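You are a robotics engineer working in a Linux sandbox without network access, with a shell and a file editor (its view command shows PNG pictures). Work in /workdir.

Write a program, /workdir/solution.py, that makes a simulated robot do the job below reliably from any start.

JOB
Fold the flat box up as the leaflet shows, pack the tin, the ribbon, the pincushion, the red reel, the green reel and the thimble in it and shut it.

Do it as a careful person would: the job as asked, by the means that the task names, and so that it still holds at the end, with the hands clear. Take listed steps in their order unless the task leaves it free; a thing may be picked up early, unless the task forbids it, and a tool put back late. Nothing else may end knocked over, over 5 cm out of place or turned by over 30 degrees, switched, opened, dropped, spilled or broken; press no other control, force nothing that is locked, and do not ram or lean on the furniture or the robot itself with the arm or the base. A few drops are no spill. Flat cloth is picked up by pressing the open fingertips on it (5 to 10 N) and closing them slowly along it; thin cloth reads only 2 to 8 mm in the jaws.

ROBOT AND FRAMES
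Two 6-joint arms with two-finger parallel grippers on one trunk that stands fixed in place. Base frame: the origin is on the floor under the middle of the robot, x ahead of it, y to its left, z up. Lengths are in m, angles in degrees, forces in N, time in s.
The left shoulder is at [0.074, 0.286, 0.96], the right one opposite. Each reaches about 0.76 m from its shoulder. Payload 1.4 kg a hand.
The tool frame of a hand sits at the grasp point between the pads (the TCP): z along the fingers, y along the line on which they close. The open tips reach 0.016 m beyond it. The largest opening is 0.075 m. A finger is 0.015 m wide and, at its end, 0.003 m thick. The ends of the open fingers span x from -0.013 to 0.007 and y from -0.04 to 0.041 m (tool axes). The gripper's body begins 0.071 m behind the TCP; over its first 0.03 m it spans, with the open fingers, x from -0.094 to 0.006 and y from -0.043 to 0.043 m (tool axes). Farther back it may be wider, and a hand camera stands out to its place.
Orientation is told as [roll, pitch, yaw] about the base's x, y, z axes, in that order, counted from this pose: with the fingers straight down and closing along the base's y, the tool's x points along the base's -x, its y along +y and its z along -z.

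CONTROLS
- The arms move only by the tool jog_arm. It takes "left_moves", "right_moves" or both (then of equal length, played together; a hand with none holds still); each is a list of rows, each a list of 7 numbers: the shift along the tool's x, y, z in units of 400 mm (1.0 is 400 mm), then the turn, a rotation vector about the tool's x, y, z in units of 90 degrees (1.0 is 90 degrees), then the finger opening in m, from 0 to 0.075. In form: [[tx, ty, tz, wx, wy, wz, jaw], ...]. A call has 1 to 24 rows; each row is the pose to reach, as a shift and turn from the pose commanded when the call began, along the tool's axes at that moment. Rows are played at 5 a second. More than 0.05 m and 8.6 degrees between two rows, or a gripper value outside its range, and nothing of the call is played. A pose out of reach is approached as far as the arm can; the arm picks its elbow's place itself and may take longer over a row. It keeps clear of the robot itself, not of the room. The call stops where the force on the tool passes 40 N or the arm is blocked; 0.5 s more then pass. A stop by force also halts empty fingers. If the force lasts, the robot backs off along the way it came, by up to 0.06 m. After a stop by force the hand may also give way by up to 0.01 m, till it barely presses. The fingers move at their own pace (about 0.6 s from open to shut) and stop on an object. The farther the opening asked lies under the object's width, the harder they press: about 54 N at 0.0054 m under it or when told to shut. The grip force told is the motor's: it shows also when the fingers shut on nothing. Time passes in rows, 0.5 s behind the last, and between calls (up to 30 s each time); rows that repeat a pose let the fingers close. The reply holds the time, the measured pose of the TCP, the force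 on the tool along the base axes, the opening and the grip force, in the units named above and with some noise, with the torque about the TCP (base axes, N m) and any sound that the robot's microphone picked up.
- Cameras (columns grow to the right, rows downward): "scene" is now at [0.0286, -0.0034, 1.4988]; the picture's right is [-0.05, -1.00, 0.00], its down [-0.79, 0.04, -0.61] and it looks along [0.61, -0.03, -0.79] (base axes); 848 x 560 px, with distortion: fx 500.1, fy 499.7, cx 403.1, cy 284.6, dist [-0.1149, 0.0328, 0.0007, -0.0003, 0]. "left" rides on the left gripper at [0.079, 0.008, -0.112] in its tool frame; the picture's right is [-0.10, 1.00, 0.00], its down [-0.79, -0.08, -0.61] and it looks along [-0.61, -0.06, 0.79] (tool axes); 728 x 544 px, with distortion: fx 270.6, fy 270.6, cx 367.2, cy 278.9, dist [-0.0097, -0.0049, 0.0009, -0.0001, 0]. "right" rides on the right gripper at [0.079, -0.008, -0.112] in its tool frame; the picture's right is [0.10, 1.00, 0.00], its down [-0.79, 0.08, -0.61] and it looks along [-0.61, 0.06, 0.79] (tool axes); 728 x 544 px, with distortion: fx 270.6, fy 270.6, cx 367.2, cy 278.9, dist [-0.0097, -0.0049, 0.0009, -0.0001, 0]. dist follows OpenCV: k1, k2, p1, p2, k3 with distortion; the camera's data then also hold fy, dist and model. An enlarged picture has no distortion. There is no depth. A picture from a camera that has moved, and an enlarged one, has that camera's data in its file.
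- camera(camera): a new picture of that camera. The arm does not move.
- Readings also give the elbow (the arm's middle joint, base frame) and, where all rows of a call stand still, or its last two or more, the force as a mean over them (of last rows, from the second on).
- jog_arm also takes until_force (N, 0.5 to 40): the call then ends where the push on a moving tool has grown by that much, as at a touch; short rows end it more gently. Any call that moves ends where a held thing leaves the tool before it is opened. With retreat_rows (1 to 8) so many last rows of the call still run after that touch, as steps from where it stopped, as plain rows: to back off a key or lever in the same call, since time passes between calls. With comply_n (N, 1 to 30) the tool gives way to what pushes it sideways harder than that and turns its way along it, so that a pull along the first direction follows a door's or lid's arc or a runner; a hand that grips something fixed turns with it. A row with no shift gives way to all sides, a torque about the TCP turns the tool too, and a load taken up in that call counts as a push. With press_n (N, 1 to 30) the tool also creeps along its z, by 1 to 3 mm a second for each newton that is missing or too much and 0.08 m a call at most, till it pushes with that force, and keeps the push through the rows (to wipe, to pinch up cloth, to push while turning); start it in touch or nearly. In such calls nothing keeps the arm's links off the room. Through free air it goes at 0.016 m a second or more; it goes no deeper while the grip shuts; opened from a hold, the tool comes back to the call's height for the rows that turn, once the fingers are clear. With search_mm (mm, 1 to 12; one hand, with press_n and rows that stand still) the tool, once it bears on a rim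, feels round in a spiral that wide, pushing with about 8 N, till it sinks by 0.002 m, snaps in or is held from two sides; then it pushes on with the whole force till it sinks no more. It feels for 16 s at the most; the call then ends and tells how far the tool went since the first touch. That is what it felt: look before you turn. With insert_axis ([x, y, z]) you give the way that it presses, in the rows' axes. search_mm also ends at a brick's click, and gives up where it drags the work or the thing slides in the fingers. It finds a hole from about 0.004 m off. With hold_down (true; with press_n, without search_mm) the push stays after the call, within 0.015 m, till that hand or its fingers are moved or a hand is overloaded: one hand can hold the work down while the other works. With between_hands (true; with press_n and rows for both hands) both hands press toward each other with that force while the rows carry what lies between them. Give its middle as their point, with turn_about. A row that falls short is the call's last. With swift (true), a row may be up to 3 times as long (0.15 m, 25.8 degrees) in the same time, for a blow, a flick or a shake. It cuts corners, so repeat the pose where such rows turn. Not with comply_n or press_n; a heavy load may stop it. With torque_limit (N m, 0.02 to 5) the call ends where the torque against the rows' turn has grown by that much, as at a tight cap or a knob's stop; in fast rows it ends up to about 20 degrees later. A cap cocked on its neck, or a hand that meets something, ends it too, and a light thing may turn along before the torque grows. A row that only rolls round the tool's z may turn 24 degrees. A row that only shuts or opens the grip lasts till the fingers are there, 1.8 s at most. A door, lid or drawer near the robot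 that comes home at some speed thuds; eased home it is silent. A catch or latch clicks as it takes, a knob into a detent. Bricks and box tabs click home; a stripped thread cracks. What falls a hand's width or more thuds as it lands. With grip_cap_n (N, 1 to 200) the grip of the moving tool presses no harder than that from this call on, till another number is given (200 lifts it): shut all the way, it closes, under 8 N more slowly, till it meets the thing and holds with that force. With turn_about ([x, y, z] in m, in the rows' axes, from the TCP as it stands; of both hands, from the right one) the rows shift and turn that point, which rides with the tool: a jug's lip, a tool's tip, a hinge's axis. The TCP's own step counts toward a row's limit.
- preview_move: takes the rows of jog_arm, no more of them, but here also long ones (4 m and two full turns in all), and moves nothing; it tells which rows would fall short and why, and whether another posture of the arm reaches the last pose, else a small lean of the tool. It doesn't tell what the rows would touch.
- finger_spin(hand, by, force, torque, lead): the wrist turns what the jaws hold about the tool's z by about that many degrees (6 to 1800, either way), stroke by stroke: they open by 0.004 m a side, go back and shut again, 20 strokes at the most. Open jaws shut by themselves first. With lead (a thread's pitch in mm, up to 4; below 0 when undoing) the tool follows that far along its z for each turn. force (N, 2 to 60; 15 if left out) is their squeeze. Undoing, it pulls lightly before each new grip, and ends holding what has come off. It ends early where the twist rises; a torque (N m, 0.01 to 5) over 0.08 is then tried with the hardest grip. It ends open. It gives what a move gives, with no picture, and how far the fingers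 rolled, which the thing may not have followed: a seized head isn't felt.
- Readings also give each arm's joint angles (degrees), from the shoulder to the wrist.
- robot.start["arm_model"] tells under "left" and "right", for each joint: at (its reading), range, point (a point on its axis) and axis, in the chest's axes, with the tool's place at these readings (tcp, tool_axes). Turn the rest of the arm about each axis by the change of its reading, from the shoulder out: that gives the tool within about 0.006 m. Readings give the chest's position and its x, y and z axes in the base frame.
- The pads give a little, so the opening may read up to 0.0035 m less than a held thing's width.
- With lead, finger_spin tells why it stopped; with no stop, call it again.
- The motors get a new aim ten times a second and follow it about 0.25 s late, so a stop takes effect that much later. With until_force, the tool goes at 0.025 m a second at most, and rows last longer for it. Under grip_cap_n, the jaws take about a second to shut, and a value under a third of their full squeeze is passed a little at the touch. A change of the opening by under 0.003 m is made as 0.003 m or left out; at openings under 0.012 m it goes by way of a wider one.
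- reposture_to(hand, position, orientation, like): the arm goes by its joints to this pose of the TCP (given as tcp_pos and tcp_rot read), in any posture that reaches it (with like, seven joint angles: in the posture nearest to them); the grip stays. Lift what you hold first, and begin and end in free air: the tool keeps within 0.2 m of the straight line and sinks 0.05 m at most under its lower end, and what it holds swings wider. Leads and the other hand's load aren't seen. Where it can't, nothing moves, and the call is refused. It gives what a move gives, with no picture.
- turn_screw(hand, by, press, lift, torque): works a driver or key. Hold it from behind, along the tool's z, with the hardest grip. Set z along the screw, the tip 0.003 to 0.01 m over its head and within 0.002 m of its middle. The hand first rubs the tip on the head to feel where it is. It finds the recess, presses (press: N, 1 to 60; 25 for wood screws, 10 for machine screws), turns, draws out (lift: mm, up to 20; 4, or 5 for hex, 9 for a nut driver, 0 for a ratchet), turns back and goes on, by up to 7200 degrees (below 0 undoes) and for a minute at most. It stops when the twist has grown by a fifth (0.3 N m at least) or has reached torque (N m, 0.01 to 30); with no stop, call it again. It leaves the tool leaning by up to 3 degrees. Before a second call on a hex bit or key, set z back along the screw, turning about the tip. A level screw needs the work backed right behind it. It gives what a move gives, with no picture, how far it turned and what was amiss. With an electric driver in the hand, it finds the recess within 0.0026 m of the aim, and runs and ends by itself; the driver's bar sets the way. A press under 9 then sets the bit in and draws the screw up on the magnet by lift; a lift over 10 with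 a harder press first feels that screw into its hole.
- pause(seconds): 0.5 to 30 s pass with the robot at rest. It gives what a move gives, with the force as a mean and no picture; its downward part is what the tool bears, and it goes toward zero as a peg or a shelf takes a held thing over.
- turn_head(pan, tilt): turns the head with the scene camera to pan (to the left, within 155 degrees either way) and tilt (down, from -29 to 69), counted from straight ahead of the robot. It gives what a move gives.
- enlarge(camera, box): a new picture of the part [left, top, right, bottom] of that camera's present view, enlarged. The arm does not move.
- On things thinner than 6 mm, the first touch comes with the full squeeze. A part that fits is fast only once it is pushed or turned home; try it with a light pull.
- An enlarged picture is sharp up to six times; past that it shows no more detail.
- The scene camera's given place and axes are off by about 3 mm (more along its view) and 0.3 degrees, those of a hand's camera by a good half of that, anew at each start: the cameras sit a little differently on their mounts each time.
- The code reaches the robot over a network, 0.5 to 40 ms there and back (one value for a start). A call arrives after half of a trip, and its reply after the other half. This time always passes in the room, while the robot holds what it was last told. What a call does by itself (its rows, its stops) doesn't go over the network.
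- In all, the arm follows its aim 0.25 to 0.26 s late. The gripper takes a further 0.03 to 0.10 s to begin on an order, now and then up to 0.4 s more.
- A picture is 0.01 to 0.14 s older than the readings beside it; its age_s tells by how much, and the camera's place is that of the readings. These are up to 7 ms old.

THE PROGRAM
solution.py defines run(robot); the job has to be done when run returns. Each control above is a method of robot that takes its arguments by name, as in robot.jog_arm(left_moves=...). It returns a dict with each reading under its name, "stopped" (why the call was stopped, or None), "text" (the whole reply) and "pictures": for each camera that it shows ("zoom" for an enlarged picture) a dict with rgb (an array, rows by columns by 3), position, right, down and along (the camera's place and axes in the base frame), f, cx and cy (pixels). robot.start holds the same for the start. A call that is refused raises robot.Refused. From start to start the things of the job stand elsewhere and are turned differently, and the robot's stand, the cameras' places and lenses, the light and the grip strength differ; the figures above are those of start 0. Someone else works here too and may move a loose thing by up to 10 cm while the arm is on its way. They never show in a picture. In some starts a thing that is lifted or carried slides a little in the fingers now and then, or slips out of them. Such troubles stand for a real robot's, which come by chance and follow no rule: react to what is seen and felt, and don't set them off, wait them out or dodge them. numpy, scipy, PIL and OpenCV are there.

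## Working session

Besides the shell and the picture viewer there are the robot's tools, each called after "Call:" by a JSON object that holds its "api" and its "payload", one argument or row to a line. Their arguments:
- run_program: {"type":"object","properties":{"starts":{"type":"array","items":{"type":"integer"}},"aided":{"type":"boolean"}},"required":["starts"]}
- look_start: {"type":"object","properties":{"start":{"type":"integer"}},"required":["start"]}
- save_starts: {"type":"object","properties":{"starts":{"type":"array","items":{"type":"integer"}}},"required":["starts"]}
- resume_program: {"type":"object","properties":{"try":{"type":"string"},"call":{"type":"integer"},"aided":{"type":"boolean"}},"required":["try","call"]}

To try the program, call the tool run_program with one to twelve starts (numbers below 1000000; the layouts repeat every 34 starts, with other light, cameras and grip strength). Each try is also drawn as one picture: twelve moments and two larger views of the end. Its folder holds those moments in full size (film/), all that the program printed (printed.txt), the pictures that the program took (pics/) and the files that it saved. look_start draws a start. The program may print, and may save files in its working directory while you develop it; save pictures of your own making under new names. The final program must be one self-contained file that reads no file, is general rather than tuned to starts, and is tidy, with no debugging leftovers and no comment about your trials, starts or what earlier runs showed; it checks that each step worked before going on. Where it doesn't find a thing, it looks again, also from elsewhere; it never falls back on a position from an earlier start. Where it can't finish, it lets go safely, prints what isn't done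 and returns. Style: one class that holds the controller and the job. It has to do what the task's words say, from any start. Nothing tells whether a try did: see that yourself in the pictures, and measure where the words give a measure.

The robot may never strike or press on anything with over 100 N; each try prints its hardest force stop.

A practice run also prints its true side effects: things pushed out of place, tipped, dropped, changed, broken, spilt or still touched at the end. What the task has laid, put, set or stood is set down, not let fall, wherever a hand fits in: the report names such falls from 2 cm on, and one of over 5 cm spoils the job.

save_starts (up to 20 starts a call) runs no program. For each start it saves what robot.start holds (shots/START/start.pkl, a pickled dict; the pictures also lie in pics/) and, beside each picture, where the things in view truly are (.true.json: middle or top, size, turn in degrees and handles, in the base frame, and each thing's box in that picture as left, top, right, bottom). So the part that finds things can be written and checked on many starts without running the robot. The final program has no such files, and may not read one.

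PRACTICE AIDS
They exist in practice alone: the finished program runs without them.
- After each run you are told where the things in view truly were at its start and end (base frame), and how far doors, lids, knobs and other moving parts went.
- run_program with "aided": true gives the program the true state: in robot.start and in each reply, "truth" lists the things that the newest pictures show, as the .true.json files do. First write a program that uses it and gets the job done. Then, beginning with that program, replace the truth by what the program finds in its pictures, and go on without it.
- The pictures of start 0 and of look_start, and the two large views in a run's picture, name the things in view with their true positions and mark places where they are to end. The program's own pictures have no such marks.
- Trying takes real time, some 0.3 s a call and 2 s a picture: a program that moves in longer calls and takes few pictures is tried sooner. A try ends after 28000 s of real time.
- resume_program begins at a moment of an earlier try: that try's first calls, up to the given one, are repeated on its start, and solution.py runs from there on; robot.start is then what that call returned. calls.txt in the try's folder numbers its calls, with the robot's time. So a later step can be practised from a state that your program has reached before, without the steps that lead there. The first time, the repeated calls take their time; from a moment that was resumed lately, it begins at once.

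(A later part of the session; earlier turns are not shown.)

View /workdir/tmp/m1.png

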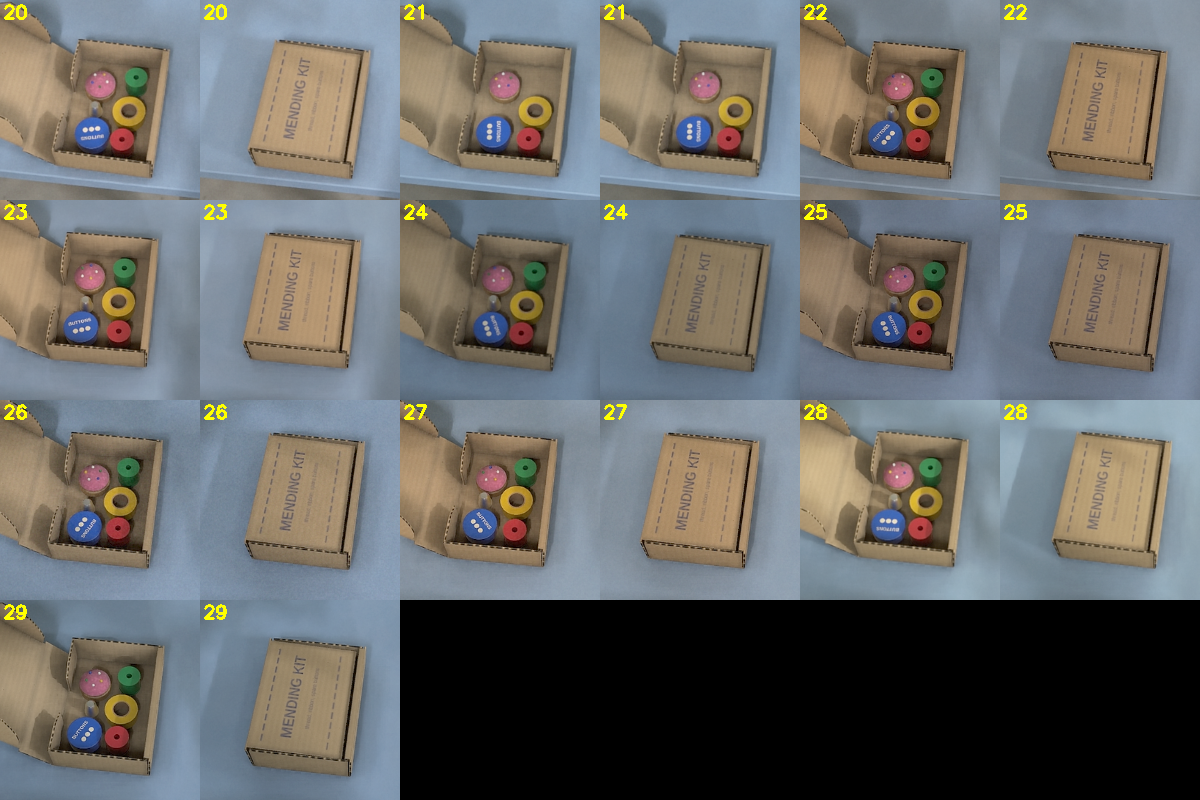

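View /workdir/runs/078_start21/film.png

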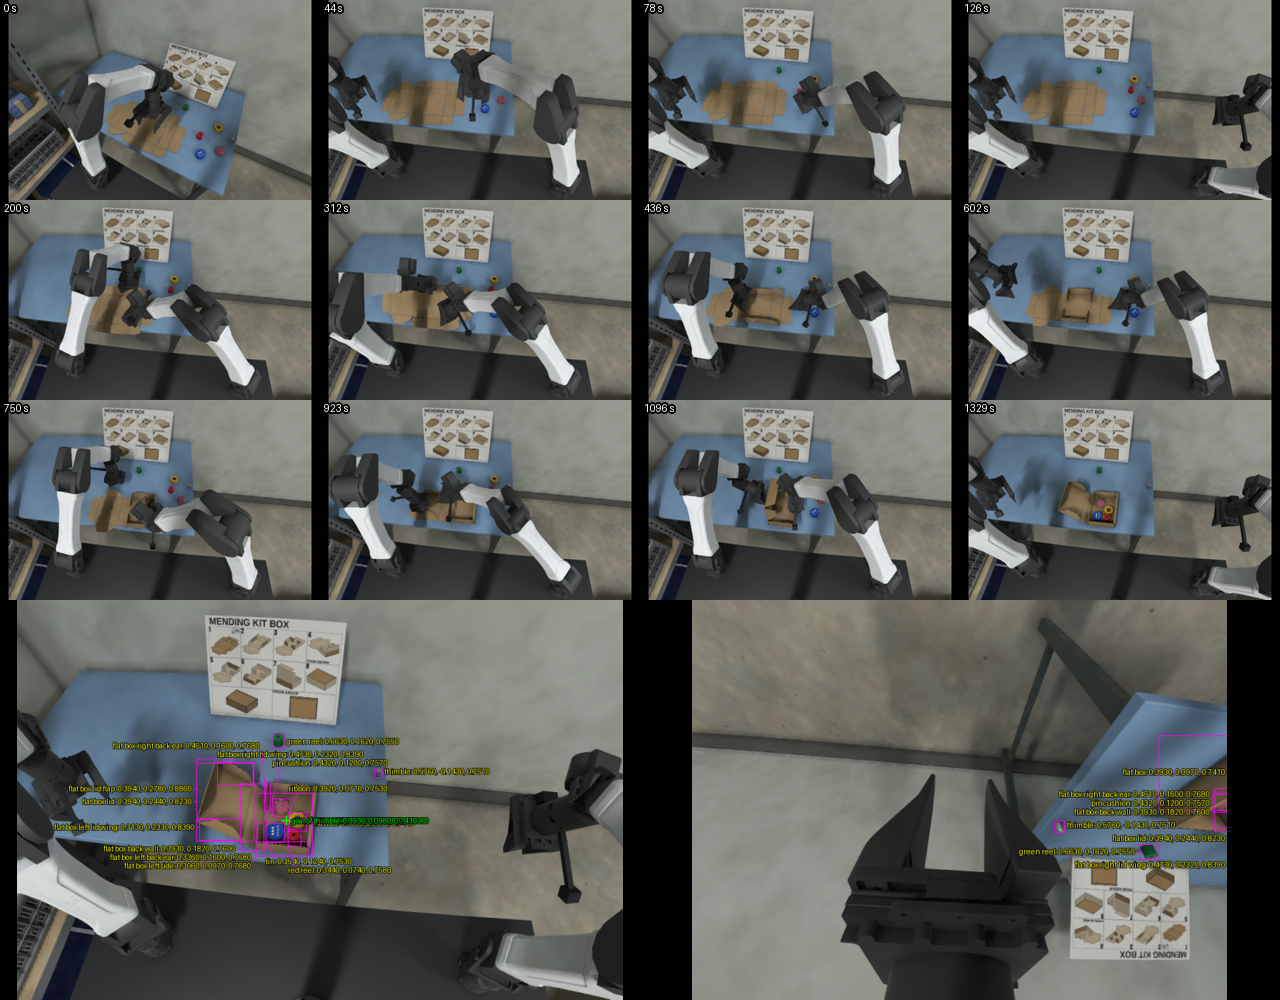

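```bash
cd /workdir && ls && wc -l p*.py solution.py && cmp solution.py bak/r78/solution.py && echo same && cat p5_pack.py
```

```text
bak
base.py
cal0.py
dev.py
dry.py
e2.py
e3.py
e4.py
ecal.py
exp.py
fin.py
fold.py
k1.py
lay.py
lib0.py
lib1.py
maps.py
mk.py
mk.sh
model0.py
montage.py
old
p1_head.py
p1b_pic.py
p2_arm.py
p3_see.py
p4_job.py
p5_pack.py
pics
pp.sh
runs
s19.py
s19b.py
shots
solution.py
start0
tmp
tr.py
v.py
vt.py
w.py
   206 p1_head.py
   152 p1b_pic.py
   303 p2_arm.py
   265 p3_see.py
   565 p4_job.py
   270 p5_pack.py
  1739 solution.py
  3500 total
same

    # ---------------------------------------------------------------- the things

    def find_things(self):
        """Looks for the things from the head, and for those it misses also from the right hand.
        One that is seen outside the box no longer counts as packed."""
        self.park(RIGHT)
        view, middle = self.close_up((190, -330, TABLE), (830, 200, TABLE + 30)), np.array([510, -70, TABLE])
        found = {name: self.spot(view, name, middle, 330) for name in THINGS}
        for name in list(self.packed):
            seen = found.pop(name)
            if seen is not None and not self.in_tray(seen):
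                found[name] = seen
                del self.packed[name]
            elif seen is not None and np.linalg.norm(seen - apply(self.box, self.packed[name])) > 16:
                self.packed[name] = apply(inverse(self.box), seen)
        for lookout in LOOKOUTS:
            if all(place is not None for place in found.values()):
                break
            self.look_from(RIGHT, lookout)
            view = self.look(RIGHT)
            found = {name: self.spot(view, name, middle + 70 * Y, 420) if place is None else place
                     for name, place in found.items()}
        self.places = {name: place for name, place in found.items() if place is not None}

    def others(self, name):
        """All things but this one, each with its place in the base frame."""
        places = {**self.places, **{other: apply(self.box, place) for other, place in self.packed.items()}}
        return [(THINGS[other], place) for other, place in places.items() if other != name]

    def in_tray(self, point):
        return np.all(np.abs(apply(inverse(self.box), point)[:2]) < (SIDE - 5, BACK - 8))

    def clearance(self, target, jaw, name):
        """How far the right hand at this pose of the base frame stays from the box, the table, the trunk,
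        the leaflet and all things but the named one."""
        balls = hand_balls(jaw)
        centres, radii = apply(target, balls[:, :3]), balls[:, 3]
        card = np.vstack([apply(frame, SLABS[other][0]) for other, frame in self.panels().items()])
        gaps = [np.linalg.norm(centres[:, None] - card, axis=2).min(1),
                np.where(balls[:, 2] < -30, centres[:, 2] - TABLE, 99)]
        ahead, above, kept = trunk_gaps(target, balls)
        gaps.append(np.hypot(np.maximum(ahead, 0), above) - kept + radii - 8)
        feet = centres - np.outer(centres[:, 2] - TABLE, (0.25, 0, 1))
        gaps.append(np.linalg.norm(feet[:, None] - self.easel, axis=2).min(1, initial=99) - 10 * (balls[:, 2] < -60))
        for item, place in self.others(name):
            x, y, z = (centres - place).T
            gaps.append(np.hypot(np.maximum(np.hypot(x, y) - item.radius, 0), np.maximum(z - item.height, 0)))
        return (np.min(gaps, axis=0) - radii).min()

    def approach(self, name, place, slants, swerve=0):
        """How the right hand best gets round the thing at this place: its pose (base frame), opening and slant.
        It comes from the shoulder, or that many degrees beside that if it can."""
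        item, options = THINGS[name], []
        away = (place - self.chain[RIGHT]['points'][0])[:2]
        radial = np.degrees(np.arctan2(away[1], away[0]))
        for lean, short in slants:
            tip = place + Z * max(item.grasp, ramp(lean, 45, 0, 50, 8, 55, 17, 58, 26))
            for heading in radial + np.arange(-120, 121, 10) if tip[2] - place[2] < item.height - 2 else ():
                target = slanted(tip - short * level(heading), heading, lean)
                poses = [target, off_trunk(shift(z=50) @ target), *[off_trunk(target @ shift(z=z)) for z in (-50, -25)]]
                if all(self.posture(RIGHT, frame)[1] < 3 for frame in poses[:2]):
                    for jaw in (min(OPEN, 2 * item.radius + 30), 2 * item.radius + 16):
                        room = min(self.clearance(frame, jaw, name) for frame in poses)
                        cost = 2 * short + abs(lean - 30) / 4 - jaw / 5
                        cost += abs(heading - radial - swerve) / (4 if swerve else 40)
                        options.append((min(room, 10) + min(room, 3) * 3 - cost, SimpleNamespace(
                            pose=target, jaw=jaw, slant=(lean, 0), ahead=level(heading), short=short, room=room)))
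        if not options:
            raise Failed(f'the {name} is out of reach')
        return max(options, key=lambda option: option[0])[1]

    def side_error(self, name, way):
        """How far beside its place the thing stands, as seen from the hand that is about to take it."""
        view, place = self.look(RIGHT), self.places[name]
        seen = self.spot(view, name, place, 130)
        if seen is None:
            return ZERO
        eye = self.eye(view)[0][:3, 3]
        error = (eye + (seen - eye) * ((place - eye) @ way.ahead) / ((seen - eye) @ way.ahead) - place) * (1, 1, 0)
        if np.linalg.norm(error) > 16 or way.slant[0] <= 40 and abs((seen - place) @ way.ahead) > 26:
            raise Failed(f'the {name} has been moved')
        return error

    def pick(self, name, count):
        """Takes the thing up; tells the fingers' slant and their height on it. Leaning fingers hold behind
        their tips and so go beyond its middle."""
        if name not in self.places:
            raise Failed(f'the {name} is not to be seen')
        place, item = self.places[name], THINGS[name]
        way = self.approach(name, place, SLANTS, (0, 0, 0, 30, -30)[count % 5])
        self.travel(RIGHT, self.over(inverse(self.box) @ way.pose @ shift(z=-50), 0), way.jaw, 80)
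        beyond = ramp(way.slant[0], 20, 1, 40, 4, 50, 12) + (0, 0, 7, -6)[count % 4]
        error = self.side_error(name, way) + way.ahead * beyond
        for short in range(-way.short, 40):
            target = inverse(self.box) @ shift(*error - short * way.ahead) @ way.pose
            if self.reaches(RIGHT, target):
                break
        self.move(RIGHT, *[key(self.over(target @ shift(z=z), 0), rows=2) for z in (-50, -25)],
                  key(shift(z=7) @ target, rows=4), rest=4)
        self.settle(RIGHT, 4)
        self.move(RIGHT, key(target, rows=3), rest=2)
        width = self.grip(RIGHT, 0, 18)
        self.show('picked', RIGHT)  # DEV
        least = 2 * item.radius - 5 - max(0, way.short + short - beyond / 2) if count < 3 else item.radius
        if not least < width < 2 * item.radius + 6:
            raise Failed(f'the fingers hold {width:.0f} mm instead of the {name}')
        grip = self.where(RIGHT)
        self.held = name, self.box @ grip
        self.rise(RIGHT, 68 if self.in_tray(place) else 40)
        return way.slant, grip[2, 3]

    def lower(self, target):
        """Lowers the held thing until it stands, and tells how far above the pose that is."""
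        self.move(RIGHT, key(shift(z=6) @ target, rows=5), key(target, force=-2.5 * Z, rows=4), rest=3, slack=25)
        return (self.where(RIGHT) - target)[2, 3]

    def set_down(self, name, target):
        """Lowers the held thing to the pose, or beside it if it lands on a neighbour, lets go and backs out."""
        if self.lower(target) > 10 and self.others(name):
            here = self.where(RIGHT)[:3, 3]
            away = min(((here - apply(inverse(self.box), place)) * (1, 1, 0) for _, place in self.others(name)),
                       key=np.linalg.norm)
            target = shift(*5 * unit(away)) @ target
            self.unload(RIGHT)
            self.move(RIGHT, key(shift(z=28) @ target, rows=4), rest=2, slack=25)
            self.lower(target)
        self.show('set', RIGHT)  # DEV
        width = self.width(RIGHT)
        if width < THINGS[name].radius:
            raise Slipped(f'the {name} has slipped')
        self.held = None
        self.move(RIGHT, key(self.aim(RIGHT), rows=2))
        self.grip(RIGHT, width + 8)
        self.move(RIGHT, key(self.over(self.aim(RIGHT) @ shift(z=-25), 8)), slack=25)
        self.rise(RIGHT, 40)

    def put_back(self):
        """Returns a thing that is still held to where it was taken."""
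        name, origin = self.held
        if self.grip(RIGHT, 0, 18) > THINGS[name].radius:
            self.travel(RIGHT, shift(z=35) @ inverse(self.box) @ origin, height=75, slack=60)
            self.set_down(name, inverse(self.box) @ origin)
        self.held = None

    def free_place(self, name, cells, near, enough, least=-np.inf):
        """Of these points of the base frame, the one nearest to near that is far enough from the other things."""
        gaps = np.min([np.linalg.norm((cells - place)[:, :2], axis=1) - item.radius - THINGS[name].radius
                       for item, place in self.others(name)] + [np.full(len(cells), enough)], axis=0)
        if not np.any(gaps > least):
            raise Failed(f'there is no room for the {name}')
        merit = np.where(gaps > least, gaps * 12 - np.linalg.norm(cells - near, axis=1), -np.inf)
        return np.r_[cells[merit.argmax(), :2], self.box[2, 3]]

    def shift_thing(self, name, slant, height, allowed):
        """Sets the held thing down at a free place of the table where the right hand works with ease."""
        cells = self.cells[self.room > THINGS[name].radius + 19]
        distance = np.linalg.norm((cells - self.chain[RIGHT]['points'][0])[:, :2], axis=1)
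        cells = cells[(cells[:, 0] > 300) & (distance < ramp(slant[0], 0, 450, 30, 590)) & allowed(cells)]
        place = self.free_place(name, cells, self.places[name], 36, 10)
        target = inverse(self.box) @ self.approach(name, place, [slant]).pose
        target[2, 3] = height
        self.travel(RIGHT, shift(z=40) @ target, height=0)
        self.set_down(name, target)

    def clear_of_work(self, points, margin=0):
        """Whether things at these points are out of the way of the blank and of the hands that fold it."""
        def between(low, high):
            return (points[..., 0] > low - margin) & (points[..., 0] < high + margin)
        goal = shift(self.far, self.tray_y, self.box[2, 3])
        card = np.vstack([apply(blend(self.box, goal, share), SLABS[name][0][::8])
                          for name in PANELS for share in (0, 0.3, 0.6, 1)])
        limit = np.select([between(self.middle - 110, self.middle + 130), between(self.far - 190, self.inside + 170)],
                          [self.lid_y - 146, self.lid_y - 119], 90)
        off_card = np.linalg.norm(points[..., None, :] - card, axis=-1).min(-1)
        return (points[..., 1] + margin < limit) & (off_card > 42 + margin)

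    def make_room(self):
        """Moves aside the things that lie where the box is to be folded."""
        def in_the_way():
            return [name for name, place in self.places.items() if not self.clear_of_work(place) and tries[name] < 5]

        def action(count):
            name = min(in_the_way(), key=lambda name: (tries[name], self.places[name][0]))
            tries[name] += 1
            self.shift_thing(name, *self.pick(name, tries[name] - 1), lambda points: self.clear_of_work(points, 14))
        tries = dict.fromkeys(THINGS, 0)
        self.find_things()
        self.attempt('making room', lambda: not in_the_way(), action, self.find_things, 5 * len(THINGS))

    def slot(self, name):
        """The thing's place in the box, or the nearest one that the others leave free."""
        item, cells = THINGS[name], grid(ZERO, 60, 2).reshape(-1, 3)
        cells = cells[np.all(np.abs(cells[:, :2] - (0, 4)) <= np.subtract((66, 50), item.radius), axis=1)]
        return apply(inverse(self.box), self.free_place(name, apply(self.box, cells), apply(self.box, item.slot), 5))

    def stow(self, name, count):
        """Puts the thing in its slot; one that the hand only just reaches is first brought nearer."""
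        slot, fallen = self.slot(name), name in self.places and self.in_tray(self.places[name])
        if fallen and (count > 3 or self.approach(name, self.places[name], SLANTS).room < -4):
            self.packed[name] = apply(inverse(self.box), self.places[name])
            return
        slant, height = self.pick(name, count)
        lean = slant[0] if fallen else min(slant[0], 30)
        target = slanted(slot + Z * (height + CARD * (not fallen)), THINGS[name].heading, lean)
        if fallen:
            self.travel(RIGHT, shift(z=36) @ target, height=height + 68)
        elif slant in SLANTS[:2]:
            self.travel(RIGHT, shift(y=-150 - slot[1], z=38) @ target, height=0)
            self.glance(RIGHT)
            self.crossed.add(name)
            over_the_wall = (-120 - slot[1], 68), (0, 66), (0, 36)
            self.move(RIGHT, *[key(shift(y=y, z=z) @ target) for y, z in over_the_wall], rest=3)
        else:
            return self.shift_thing(name, slant, height, lambda points: points[:, 1] < self.lid_y - 150)
        self.settle(RIGHT, 3)
        self.set_down(name, target)
        self.packed[name] = slot

    def pack(self):
        """Stows the things in their order. One that went over the wall and is nowhere outside lies in the box."""
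        def action(count):
            self.bring(self.middle, self.lid_y, 2.5)
            self.stow(name, count)

        def check():
            self.park(RIGHT)
            self.survey((), {})
            self.find_things()
            for fallen in self.crossed - set(self.places) - set(self.packed):
                self.packed[fallen] = THINGS[fallen].slot
        self.bring(self.middle, self.lid_y)
        self.park(LEFT)
        check()
        for name in THINGS:
            self.attempt(f'packing the {name}', lambda: name in self.packed, action, check, 8)

    # ---------------------------------------------------------------- the job

    def steps(self):
        ears = [(across, lengthwise) for lengthwise in (1, -1) for across in (-1, 1)]
        return [('finding the blank', self.get_bearings), ('making room', self.make_room),
                ('placing the blank', lambda: self.bring(self.far, self.tray_y)),
                ('the far side', lambda: self.fold_side(1)), ('the near side', lambda: self.fold_side(-1)),
                ('the ears', lambda: [self.fold_ear(*ear) for ear in ears]), ('the front wall', self.fold_front),
                ('the far wing', lambda: self.fold_wing(1)), ('the near wing', lambda: self.fold_wing(-1)),
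                ('the flap', self.fold_flap), ('the back wall', self.fold_back),
                ('packing', self.pack), ('shutting', self.shut)]

    def work(self):
        """Does the steps in their order, and ends with both hands clear whatever came of them."""
        steps = self.steps()
        try:
            while steps:
                steps[0][1]()
                del steps[0]
        except Exception as trouble:     # whatever went wrong, the hands have to end free
            print(f'{trouble}. Not done: {", ".join(name for name, _ in steps)}.')
            self.let_go()
        for hand in HANDS:
            try:
                self.park(hand, 170)
            except Failed as trouble:
                print(f'parking: {trouble}')
        if not steps:
            print('The box is folded, packed and shut.')


def run(robot):
    BoxPacker(robot).work()
```

```bash
cd /workdir && cat p1_head.py p2_arm.py
```

```text
"""Folds a flat mailer box, packs six sewing things in it and shuts it. Lengths are in mm."""
from contextlib import suppress
from types import SimpleNamespace

import cv2
import numpy as np
from scipy.linalg import block_diag
from scipy.spatial import ConvexHull
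from scipy.spatial.transform import Rotation

LEFT, RIGHT, SCENE = 'left', 'right', 'scene'
HANDS = (LEFT, RIGHT)
X, Y, Z = np.eye(3)
ZERO = np.zeros(3)


class Failed(Exception):
    """A step did not have the effect that it should have."""


class Slipped(Failed):
    """What the fingers held has left them."""


def unit(v):
    return np.asarray(v, float) / np.linalg.norm(v)


def sin(degrees):
    return np.sin(np.radians(degrees))


def cos(degrees):
    return np.cos(np.radians(degrees))


def rotation(vector):
    return cv2.Rodrigues(np.asarray(vector, float))[0]


def rotation_vector(matrix):
    return Rotation.from_matrix(matrix).as_rotvec()


def pose(position=ZERO, axes=np.eye(3)):
    result = np.eye(4)
    result[:3, :3], result[:3, 3] = axes, position
    return result


def shift(x=0, y=0, z=0):
    return pose((x, y, z))


def turn(axis, degrees, point=ZERO):
    """The turn about the line through point."""
    axes = rotation(unit(axis) * np.radians(degrees))
    return pose(point - axes @ point, axes)


def apply(frame, points):
    return np.asarray(points, float) @ frame[:3, :3].T + frame[:3, 3]


def inverse(frame):
    return pose(-frame[:3, 3] @ frame[:3, :3], frame[:3, :3].T)


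def blend(a, b, share):
    return pose(a[:3, 3] + share * (b[:3, 3] - a[:3, 3]),
                a[:3, :3] @ rotation(share * rotation_vector(a[:3, :3].T @ b[:3, :3])))


def stages(a, b, length, degrees):
    """How many steps of that length and turn lead from one pose to the other."""
    angle = np.degrees(np.linalg.norm(rotation_vector(a[:3, :3].T @ b[:3, :3])))
    return max(1, int(np.ceil(max(np.linalg.norm(b[:3, 3] - a[:3, 3]) / length, angle / degrees))))


def tool(tip, along, camera):
    """The pose with the fingertips at tip, the fingers pointing along and the camera on the given side."""
    z = unit(along)
    x = unit(camera - z * (z @ camera))
    return pose(tip, np.c_[x, np.cross(z, x), z])


def leaning(toward, degrees):
    """Straight down, tipped so that the fingers point that many degrees toward a level direction."""
    return unit(toward) * sin(degrees) - Z * cos(degrees)


def level(heading):
    return X * cos(heading) + Y * sin(heading)


def slanted(tip, heading, lean, roll=0):
    """The pose whose fingers point toward a heading by lean, with the camera behind them and then rolled."""
    return tool(tip, leaning(level(heading), lean), -level(heading)) @ turn(Z, roll)


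def key(target, jaw=None, force=ZERO, moment=ZERO, rows=1):
    """A point of a path: fingertip pose, opening, and the force and moment that the hand exerts there."""
    return target, jaw, np.r_[force, moment].astype(float), rows


def bulge(axes, direction, height=0):
    """How far the shut fingers stand out from the middle of their tips in a direction, up to a height above it."""
    corners = np.array([(x, y, 0) for x in (7.5, -7.5) for y in (2.5, -2.5)]) @ axes.T
    edges = np.array([(x, y, -1) for x in (0, -0.95) for y in (0.29, -0.29)]) @ axes.T
    lengths = np.clip((height - corners[:, 2]) / np.maximum(edges[:, 2], 0.1), 0, 70) if height else np.zeros(4)
    return max((corners @ direction).max(), ((corners + edges * lengths[:, None]) @ direction).max())


def ramp(x, *pairs):
    """The value at x of the broken line through x0, y0, x1, y1 and so on."""
    return np.interp(x, pairs[::2], pairs[1::2])


def swung(out, angle):
    """The direction along a panel that stands at the angle, and the direction in which it folds on."""
    return out * cos(angle) + Z * sin(angle), Z * cos(angle) - out * sin(angle)


# The arms.
MOVING = [0, 1, 3, 4, 5, 6]                                # the joints of a reading that exist
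STIFFNESS = np.array([80e3, 80e3, 80e3, 10e3, 10e3, 10e3])   # N mm per radian
FRICTION = np.radians([0.22, 1.35, 1.0, 0.8, 0.75, 0.85])    # how far a joint trails its command
MOST_STRAIN = np.radians(16.5)                             # a joint that trails more counts as blocked
TIP = shift(-3, 0, 12.5)                                   # between the fingertips, in the tool frame
DOWN = np.diag([-1.0, 1, -1])                              # the tool's axes at roll, pitch and yaw 0
OPEN = 75
TRUNK = 160, 790, 850                                      # front, bottom and top of the block under the arms

# Places for the head and the hands: at rest, to watch the box (from its middle), to find the arms' offsets, to search.
HEAD_TURNS = [(6, 60), (18, 52), (-8, 52)]
PARK = {LEFT: tool((300, 520, 900), leaning((1, 1, 0), 15), -X - Y),
        RIGHT: tool((300, -400, 900), leaning((1, 0, 0), 15), -X)}
WATCH = {LEFT: slanted((-35, 255, 190), -75, 27), RIGHT: slanted((0, -200, 170), 90, 27)}
GAUGE = {LEFT: [slanted((400, 430, 900), -90, 10), slanted((400, 170, 920), 0, 0),
                slanted((440, 110, 860), 90, 0), slanted((400, 370, 860), -90, 47, -90)],
         RIGHT: [slanted((400, -50, 920), 90, 15), slanted((370, 40, 900), 0, 15),
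                 slanted((420, 120, 860), 92, 45, 50), slanted((370, 120, 860), 88, 40, -70)]}
LOOKOUTS = [slanted((330, -170, 940), 10, 10), slanted((480, -120, 940), 20, 30), slanted((400, 60, 980), 60, 20)]

# Ways to take a thing: the fingers' lean, and how far they stay short of its middle.
SLANTS = [(22, 0), (30, 0), (40, 0), (50, 0), (55, 0), (58, 0), (55, 7), (58, 7), (55, 14), (1, 0)]
LIFTS = [(-8, 4.5), (12, 3), (-22, 6), (22, 4.5), (2, 7.5)]   # places along an edge, and leans, for taking it up

# The blank: where its creases lie, and how wide the panels are. Its far side is the one away from the robot.
SIDE, WALL, EAR, CARD = 86.5, 53.5, 63.3, 3
FRONT, BACK, LID, FLAP, WING = -66.5, 66.5, 119.6, 243.1, 82


def mirrored(half):
    return half + [(-x, y) for x, y in half[::-1]]


def blank():
    """Each panel: its parent, a point of its crease, the way outward from that, and its outline when flat."""
    panels = {
        'base': (None, ZERO, X, mirrored([(SIDE, FRONT), (SIDE, BACK)])),
        'front': ('base', FRONT * Y, -Y, mirrored([(SIDE, FRONT), (88, -71.5), (88, -119.5)])),
        'top': ('front', -119.5 * Y, -Y, mirrored([(84, -119.5), (84, -126.3)])),
        'inner': ('top', -126.3 * Y, -Y, mirrored([(83.5, -126.3), (81.2, -177), (66, -177), (62.8, -180),
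                                                   (32.8, -180), (28.5, -177)])),
        'back': ('base', BACK * Y, Y, mirrored([(87, BACK), (87, LID)])),
        'lid': ('back', LID * Y, Y, mirrored([(83, LID), (83, FLAP)])),
        'flap': ('lid', FLAP * Y, Y, mirrored([(77.3, FLAP), (65.5, 287.7)]))}
    for sign, name in ((1, 'far'), (-1, 'near')):
        def outline(points, along=1):
            return [(sign * x, along * y) for x, y in points]
        panels[name + ' side'] = ('base', sign * SIDE * X, sign * X,
                                  outline([(SIDE, -63.5), (140, -63.5), (140, 63.5), (SIDE, 63.5)]))
        panels[name + ' wing'] = ('lid', sign * WING * X, sign * X,
                                  outline([(WING, 126.3), (92, 128.3), (100, 133.5), (109, 143.5), (118.5, 158),
                                           (127.6, 176), (127.6, 218.7), (WING, 237.5)]))
        for along, end in ((1, ' back ear'), (-1, ' front ear')):
            panels[name + end] = (name + ' side', along * EAR * Y, along * Y,
                                  outline([(90, EAR), (138.2, EAR), (138.2, 103), (128, 123), (90, 123)], along))
    return panels


PANELS = blank()


def folded(angles):
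    """How each panel is moved from where it lies flat, with the creases at these angles."""
    frames = {}
    for name, (parent, point, out, _) in PANELS.items():
        fold = turn(np.cross(out, Z), angles.get(name, 0), point + Z * CARD / 2)
        frames[name] = frames[parent] @ fold if parent else fold
    return frames


def one_finger(tip, out, lean, jaw, force, tilt=0, rows=1, camera=Y):
    """The key at which the outer of the open fingers exerts a force with its tip. The fingers point inward
    by lean and away from the camera's side by tilt."""
    hand = turn(np.cross(Z, out), lean) @ turn(np.cross(camera, Z), -tilt) @ tool(ZERO, -Z, camera)
    middle = tip - hand[:3, 1] * np.sign(hand[:3, 1] @ out) * jaw / 2
    return key(shift(*middle) @ hand, jaw, force, np.cross(tip - middle, force), rows)


def nudge(y, z, lean, force=ZERO, rows=1, x=0):
    """The key at which shut fingers that point toward the front by lean push on the card."""
    return key(shift(x, y, z) @ turn(X, -lean) @ tool(ZERO, -Z, -X), 0, force, rows=rows)



class BoxPacker:
    """Controller, vision and job. Paths are given in the frame self.box: its origin is on the table
    under the middle of the box's base, x runs along the front wall and y toward the lid."""

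    def __init__(self, robot):
        self.robot = robot
        self.state = dict(robot.start)
        self.spread = np.diag(DOUBT ** 2)
        self.adopt(GUESS.copy())
        self.chain, self.tints, self.sounds = {}, {}, []
        self.places, self.packed, self.crossed, self.held = {}, {}, set(), None
        self.goal, self.sent, self.jaw, self.trunk_gap = {}, {}, {}, 3
        self.load, self.bias, self.lead, self.strain = {}, {}, {}, {}
        chest = pose(np.multiply(self.state['chest position'], 1000), np.transpose(self.state['chest axes']))
        for hand in HANDS:
            model = robot.start['arm_model'][hand]
            axes = np.array(model['axis'])[MOVING] @ chest[:3, :3].T
            end = Rotation.from_matrix(np.transpose(model['tool_axes'])).as_matrix()
            self.chain[hand] = dict(
                zero=np.radians(model['at'])[MOVING], limits=np.radians(model['range'])[MOVING].T,
                points=apply(chest, np.array(model['point'])[MOVING] * 1000),
                axes=axes / np.linalg.norm(axes, axis=1)[:, None],
                tip=chest @ pose(np.multiply(model['tcp'], 1000), end) @ TIP)
            self.jaw[hand] = self.width(hand)
            self.trust(hand)

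    # ---------------------------------------------------------------- readings and kinematics

    def call(self, name, **arguments):
        """Uses one of the robot's controls and keeps the readings; a refusal counts as a stop."""
        try:
            reply = getattr(self.robot, name)(**arguments)
        except self.robot.Refused as refusal:
            return {'stopped': f'{name} was refused: {refusal}', 'text': ''}
        self.state.update(reply)
        self.sounds.append(str(reply.get('heard')))
        return reply

    def width(self, hand):
        return self.state[hand + '_grip_width'] * 1000

    def forward(self, hand, joints):
        """The fingertip pose and its Jacobian at these joint angles."""
        chain, frame, points, axes = self.chain[hand], np.eye(4), [], []
        for point, axis, angle in zip(chain['points'], chain['axes'], joints - chain['zero']):
            points.append(apply(frame, point))
            axes.append(frame[:3, :3] @ axis)
            step = rotation(axis * angle)
            frame = frame @ pose(point - step @ point, step)
        frame = frame @ chain['tip']
        return frame, np.vstack([np.cross(axes, frame[:3, 3] - points).T, np.transpose(axes)])

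    def actual(self, hand, joints):
        """As forward, for joint readings and with what is known of the arm's errors."""
        frame, jacobian = self.forward(hand, joints + self.offset[hand])
        return self.stand[hand] @ frame, jacobian

    def solve(self, hand, target, joints, firm=200):
        """The readings nearest to joints that put the fingertips at target (base frame), within
        the joints' ranges, and the miss that remains; firm is the mm that a radian counts for."""
        low, high = self.chain[hand]['limits'] + np.radians([[2, 2, 21, 1, 5, 2], [-2, -2, -5, -1, -5, -2]])
        weights = np.array([1, 1, 1, firm, firm, firm])
        joints = np.clip(joints, low, high)
        for _ in range(40):
            frame, jacobian = self.actual(hand, joints)
            miss = weights * np.r_[target[:3, 3] - frame[:3, 3], rotation_vector(target[:3, :3] @ frame[:3, :3].T)]
            jacobian, damping = jacobian * weights[:, None], 10 + 100 * min(20, np.abs(miss).max())
            for _ in range(2):
                step = np.linalg.solve(jacobian.T @ jacobian + damping * np.eye(6), jacobian.T @ miss)
                jacobian[:, ((joints <= low) & (step < 0)) | ((joints >= high) & (step > 0))] = 0
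            if np.abs(step).max() < 2e-5:
                break
            joints = np.clip(joints + step * min(1, 0.4 / np.abs(step).max()), low, high)
        return joints, np.abs(miss).max()

    def posture(self, hand, target, firm=200):
        """As solve, from a plain elbow-up posture whose roll suits the target."""
        chain = self.chain[hand]
        away = target[:3, 3] - 200 * target[:3, 2] - chain['points'][0]
        heading = np.arctan2(away[1], away[0])
        joints = np.r_[heading * np.sign(chain['axes'][0][2]), np.radians([35, 85, 50, 90, 0])]
        camera = self.forward(hand, joints)[0][:3, :3].T @ target[:3, 0]
        joints[5] = -np.arctan2(camera[1], camera[0]) * np.sign(-chain['axes'][5] @ chain['tip'][:3, 2])
        return self.solve(hand, target, joints, firm=firm)

    def reaches(self, hand, *targets):
        return all(self.posture(hand, self.box @ target)[1] < 0.5 for target in targets)

    def joints(self, hand):
        """The joint readings, sharpened by the finer reading of the tool's pose."""
        axes = Rotation.from_euler('xyz', self.state[hand + '_tcp_rot'], degrees=True).as_matrix() @ DOWN
        read = pose(np.multiply(self.state[hand + '_tcp_pos'], 1000), axes) @ TIP
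        joints = np.radians(self.state[hand + '_joint angles'])[MOVING]
        frame, jacobian = self.forward(hand, joints)
        miss = np.r_[read[:3, 3] - frame[:3, 3], rotation_vector(axes @ frame[:3, :3].T)]
        weights = np.array([1, 1, 1, 200, 200, 200])
        jacobian = jacobian * weights[:, None]
        return joints + np.linalg.solve(jacobian.T @ jacobian + 1e3 * np.eye(6), jacobian.T @ (miss * weights))

    def where(self, hand):
        """The measured fingertip pose."""
        return inverse(self.box) @ self.actual(hand, self.joints(hand))[0]

    def aim(self, hand):
        """The fingertip pose last asked for."""
        return inverse(self.box) @ self.actual(hand, self.goal[hand])[0]

    def compliance(self, hand, direction):
        """How far the fingertips give for each newton along a direction."""
        levers = self.forward(hand, self.goal[hand])[1][:3].T @ self.box[:3, :3] @ direction
        return levers @ (levers / STIFFNESS)

    # ---------------------------------------------------------------- motion

    def restate(self, hand):
        """States the last command anew as an absolute pose, as rows only count from the one before.
        Tells whether the robot took it."""
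        angles = Rotation.from_matrix(self.sent[hand][:3, :3] @ DOWN).as_euler('xyz', degrees=True)
        return 'clock' in self.call('reposture_to', hand=hand, position=(self.sent[hand][:3, 3] / 1000).tolist(),
                                    orientation=angles.tolist(), like=self.state[hand + '_joint angles'])

    def relax(self, hand, standing=None):
        """Makes the command equal to where the arm stands; if that is refused, the standing command remains."""
        self.goal[hand] = np.radians(self.state[hand + '_joint angles'])[MOVING]
        self.sent[hand] = self.forward(hand, self.goal[hand])[0] @ inverse(TIP)
        for store in (self.load, self.bias, self.lead, self.strain):
            store[hand] = np.zeros(6)
        if not self.restate(hand) and standing is not None:
            self.sent[hand] = standing

    def commands(self, hand, joints, load):
        """The tool pose to send so that the soft joints come to rest at joints while exerting load."""
        strain = self.forward(hand, joints)[1].T @ load / STIFFNESS + self.bias[hand]
        strain *= min(1, MOST_STRAIN / max(np.abs(strain).max(), 1e-9))
        change = 10 * (joints - self.goal[hand]) + strain - self.strain[hand]
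        self.lead[hand] = np.clip(self.lead[hand] + np.clip(change, -0.025, 0.025), -FRICTION, FRICTION)
        self.goal[hand], self.strain[hand], self.load[hand] = joints, strain, load
        margins = np.radians([[0.5, 0.5, 14, 0.3, 1, 0.5], [-0.5, -0.5, -1, -0.3, -1, -0.5]])
        low, high = self.chain[hand]['limits'] + margins
        frame = self.forward(hand, np.clip(joints + strain + self.lead[hand], low, high))[0]
        return off_trunk(frame, self.trunk_gap) @ inverse(TIP)

    def play(self, plans, **options):
        """Plays, for one hand or both, rows of (joints, opening, load in the base frame)."""
        rows = {hand: [] for hand in plans}
        last = {hand: self.sent[hand] for hand in plans}
        for i in range(max(map(len, plans.values()))):
            now = {hand: plan[min(i, len(plan) - 1)] for hand, plan in plans.items()}
            targets = {hand: self.commands(hand, joints, load) for hand, (joints, _, load) in now.items()}
            count = max(stages(last[hand], targets[hand], 48, 8.3) for hand in plans)
            for hand in plans:
                self.jaw[hand] = float(np.clip(now[hand][1], 0, OPEN))
                rows[hand] += [(blend(last[hand], targets[hand], (k + 1) / count), self.jaw[hand])
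                               for k in range(count)]
            last = targets
        for first in range(0, len(rows[hand]), 24):
            moves, standing = {}, dict(self.sent)
            for hand in plans:
                part = rows[hand][first:first + 24]
                steps = [inverse(self.sent[hand]) @ target for target, _ in part]
                moves[hand + '_moves'] = [
                    np.r_[step[:3, 3] / 400, rotation_vector(step[:3, :3]) / (np.pi / 2), jaw / 1000].tolist()
                    for step, (_, jaw) in zip(steps, part)]
                self.sent[hand] = part[-1][0]
            preview, due = self.call('preview_move', **moves)['text'], self.state['clock'] + 0.2 * len(part)
            if 'fall short' in preview:
                self.trunk_gap = min(13, self.trunk_gap + 5 * ("robot's body" in preview))
                for hand in plans:
                    self.relax(hand, standing[hand])
                raise Failed(preview)
            stopped = self.call('jog_arm', **moves, **options)['stopped']
            if stopped or self.state['clock'] < due:
                for hand in plans:
                    self.relax(hand)
                raise (Slipped if 'left the tool' in str(stopped) else Failed)(stopped or 'the move ended early')

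    def plan(self, hand, keys, pace=16, slack=8):
        """Rows along straight lines through the keys, which may be missed by slack."""
        joints, jaw, load = self.goal[hand], self.jaw[hand], self.load[hand]
        start, rows = self.box @ self.aim(hand), []
        for target, next_jaw, next_load, least in keys:
            target = self.box @ target
            next_jaw = jaw if next_jaw is None else next_jaw
            next_load = (next_load.reshape(2, 3) @ self.box[:3, :3].T).ravel()
            count = max(least, stages(start, target, pace, pace / 4))
            for share in np.linspace(0, 1, count + 1)[1:]:
                joints, miss = self.solve(hand, blend(start, target, share), joints)
                if miss > slack:
                    raise Failed(f'the {hand} hand cannot reach {target[:3, 3].round()}')
                rows.append((joints, jaw + share * (next_jaw - jaw), load + share * (next_load - load)))
            start, jaw, load = target, next_jaw, next_load
        return rows

    def move(self, hand, *keys, pace=16, rest=1, slack=8):
        """Moves one hand through the keys, by pace a row, and rests there for some rows."""
        rows = self.plan(hand, keys, pace, slack)
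        self.play({hand: rows + rows[-1:] * rest})

    def together(self, left, right, rest=2):
        """Moves both hands through their keys, which lie so close that each takes the rows it asks for."""
        plans = {hand: self.plan(hand, keys, 48) for hand, keys in zip(HANDS, (left, right))}
        self.play({hand: rows + rows[-1:] * rest for hand, rows in plans.items()})

    def correct(self, hand, gain=0.8):
        """Adds what the arm lags behind its aim to the commands that follow."""
        most = np.radians([3, 4, 4, 12, 12, 8])
        self.bias[hand] = np.clip(self.bias[hand] + gain * (self.goal[hand] - self.joints(hand)), -most, most)

    def settle(self, hand, tolerance=1.5):
        """Brings the fingertips, in free air, to their aim."""
        for gain in (0.9, 0.6, 0.6):
            if np.linalg.norm((self.where(hand) - self.aim(hand))[:3, 3]) < tolerance:
                return
            self.correct(hand, gain)
            self.play({hand: [(self.goal[hand], self.jaw[hand], self.load[hand])] * 3})

    def track(self, hand, keys, stride):
        """Moves through the keys against a load that is only roughly known."""
        for first in range(0, len(keys), stride):
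            self.move(hand, *keys[first:first + stride])
            self.correct(hand)

    def grip(self, hand, jaw, cap=200):
        """Sets the opening with the hand at rest and tells the width that results."""
        for _ in range(3):
            with suppress(Slipped):     # closing fingers may touch something and lose it again
                self.play({hand: [(self.goal[hand], jaw, self.load[hand])] * 3}, grip_cap_n=cap)
                break
        return self.width(hand)

    def unload(self, hand):
        """Eases off all force."""
        bias, load = self.bias[hand], self.load[hand]
        if bias.any() or load.any():
            jacobian = self.forward(hand, self.goal[hand])[1]
            self.load[hand] = load + np.linalg.lstsq(jacobian.T, bias * STIFFNESS, rcond=1e-5)[0]
            self.bias[hand] = np.zeros(6)
            self.move(hand, key(self.aim(hand), rows=3), rest=0)

    def over(self, target, z):
        """The pose that much higher, and clear of the trunk."""
        return inverse(self.box) @ off_trunk(self.box @ shift(z=z) @ target)

    def rise(self, hand, z):
        self.move(hand, *[key(self.over(self.aim(hand), z * share)) for share in (0.3, 0.65, 1)], slack=25)

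    def descend(self, hand, target, jaw, height=110):
        """Travels to above the target, takes a glance at the box and comes down."""
        above = [self.over(target, z) for z in np.linspace(max(0, height - 25 - target[2, 3]), 0, 4)]
        self.travel(hand, above[0], jaw, height, 25)
        self.glance(hand)
        if self.posture(hand, self.box @ target)[1] > 8:
            raise Failed(f'the {hand} hand cannot reach the box')
        self.move(hand, *map(key, above[1:-1]), key(target), pace=26, rest=2, slack=30)

    def travel(self, hand, target, jaw=None, height=110, slack=8):
        """Goes up to the height, over, and down to the target, which may be missed by slack."""
        self.unload(hand)
        start, target = self.box @ self.aim(hand), self.box @ target
        final, miss = self.posture(hand, target)
        if miss > slack:
            raise Failed(f'the {hand} hand cannot reach {target[:3, 3].round()}')
        ceiling = max(self.box[2, 3] + height, min(start[2, 3], target[2, 3]))
        columns = []
        for frame, joints in ((start, self.goal[hand]), (target, final)):
            rise = max(0, ceiling - frame[2, 3])
            columns.append([joints])
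            for z in np.linspace(0, rise, int(np.ceil(rise / 25)) + 1)[1:]:
                columns[-1].append(self.solve(hand, off_trunk(shift(z=z) @ frame), columns[-1][-1], firm=30)[0])
        first, last = columns[0][-1], columns[1][-1]
        ends = [self.actual(hand, joints)[0] for joints in (first, last)]
        count = max(stages(*ends, 36, 360), int(np.degrees(np.abs(last - first).max()) / 6) + 1)
        over = []
        for share in np.linspace(0, 1, count + 1)[1:-1]:
            joints = first + share * (last - first)
            frame = self.actual(hand, joints)[0]
            frame[2, 3] = ends[0][2, 3] + share * (ends[1][2, 3] - ends[0][2, 3])
            over.append(self.solve(hand, off_trunk(frame), joints, firm=30)[0])
        jaw = self.jaw[hand] if jaw is None else jaw
        rows = [(joints, self.jaw[hand], np.zeros(6)) for joints in columns[0]]
        rows += [(joints, jaw, np.zeros(6)) for joints in over + columns[1][:0:-1]]
        if len(columns[1]) > 1:
            self.play({hand: rows + rows[-1:]})
            self.verify(hand)
            rows = []
        self.play({hand: rows + [(final, jaw, np.zeros(6))] * 3})

    def verify(self, hand):
        """Makes sure that a hand in free air is about where it was sent."""
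        for _ in range(2):
            if np.linalg.norm((self.where(hand) - self.aim(hand))[:3, 3]) < 16:
                return
            self.restate(hand)
        raise Failed(f'the {hand} hand fell short')

    def park(self, hand, height=110):
        self.travel(hand, inverse(self.box) @ PARK[hand], None, height, 60)

    def look_from(self, hand, viewpoint):
        """Takes the open hand to about this pose of the base frame."""
        self.travel(hand, inverse(self.box) @ viewpoint, OPEN, slack=60)
```

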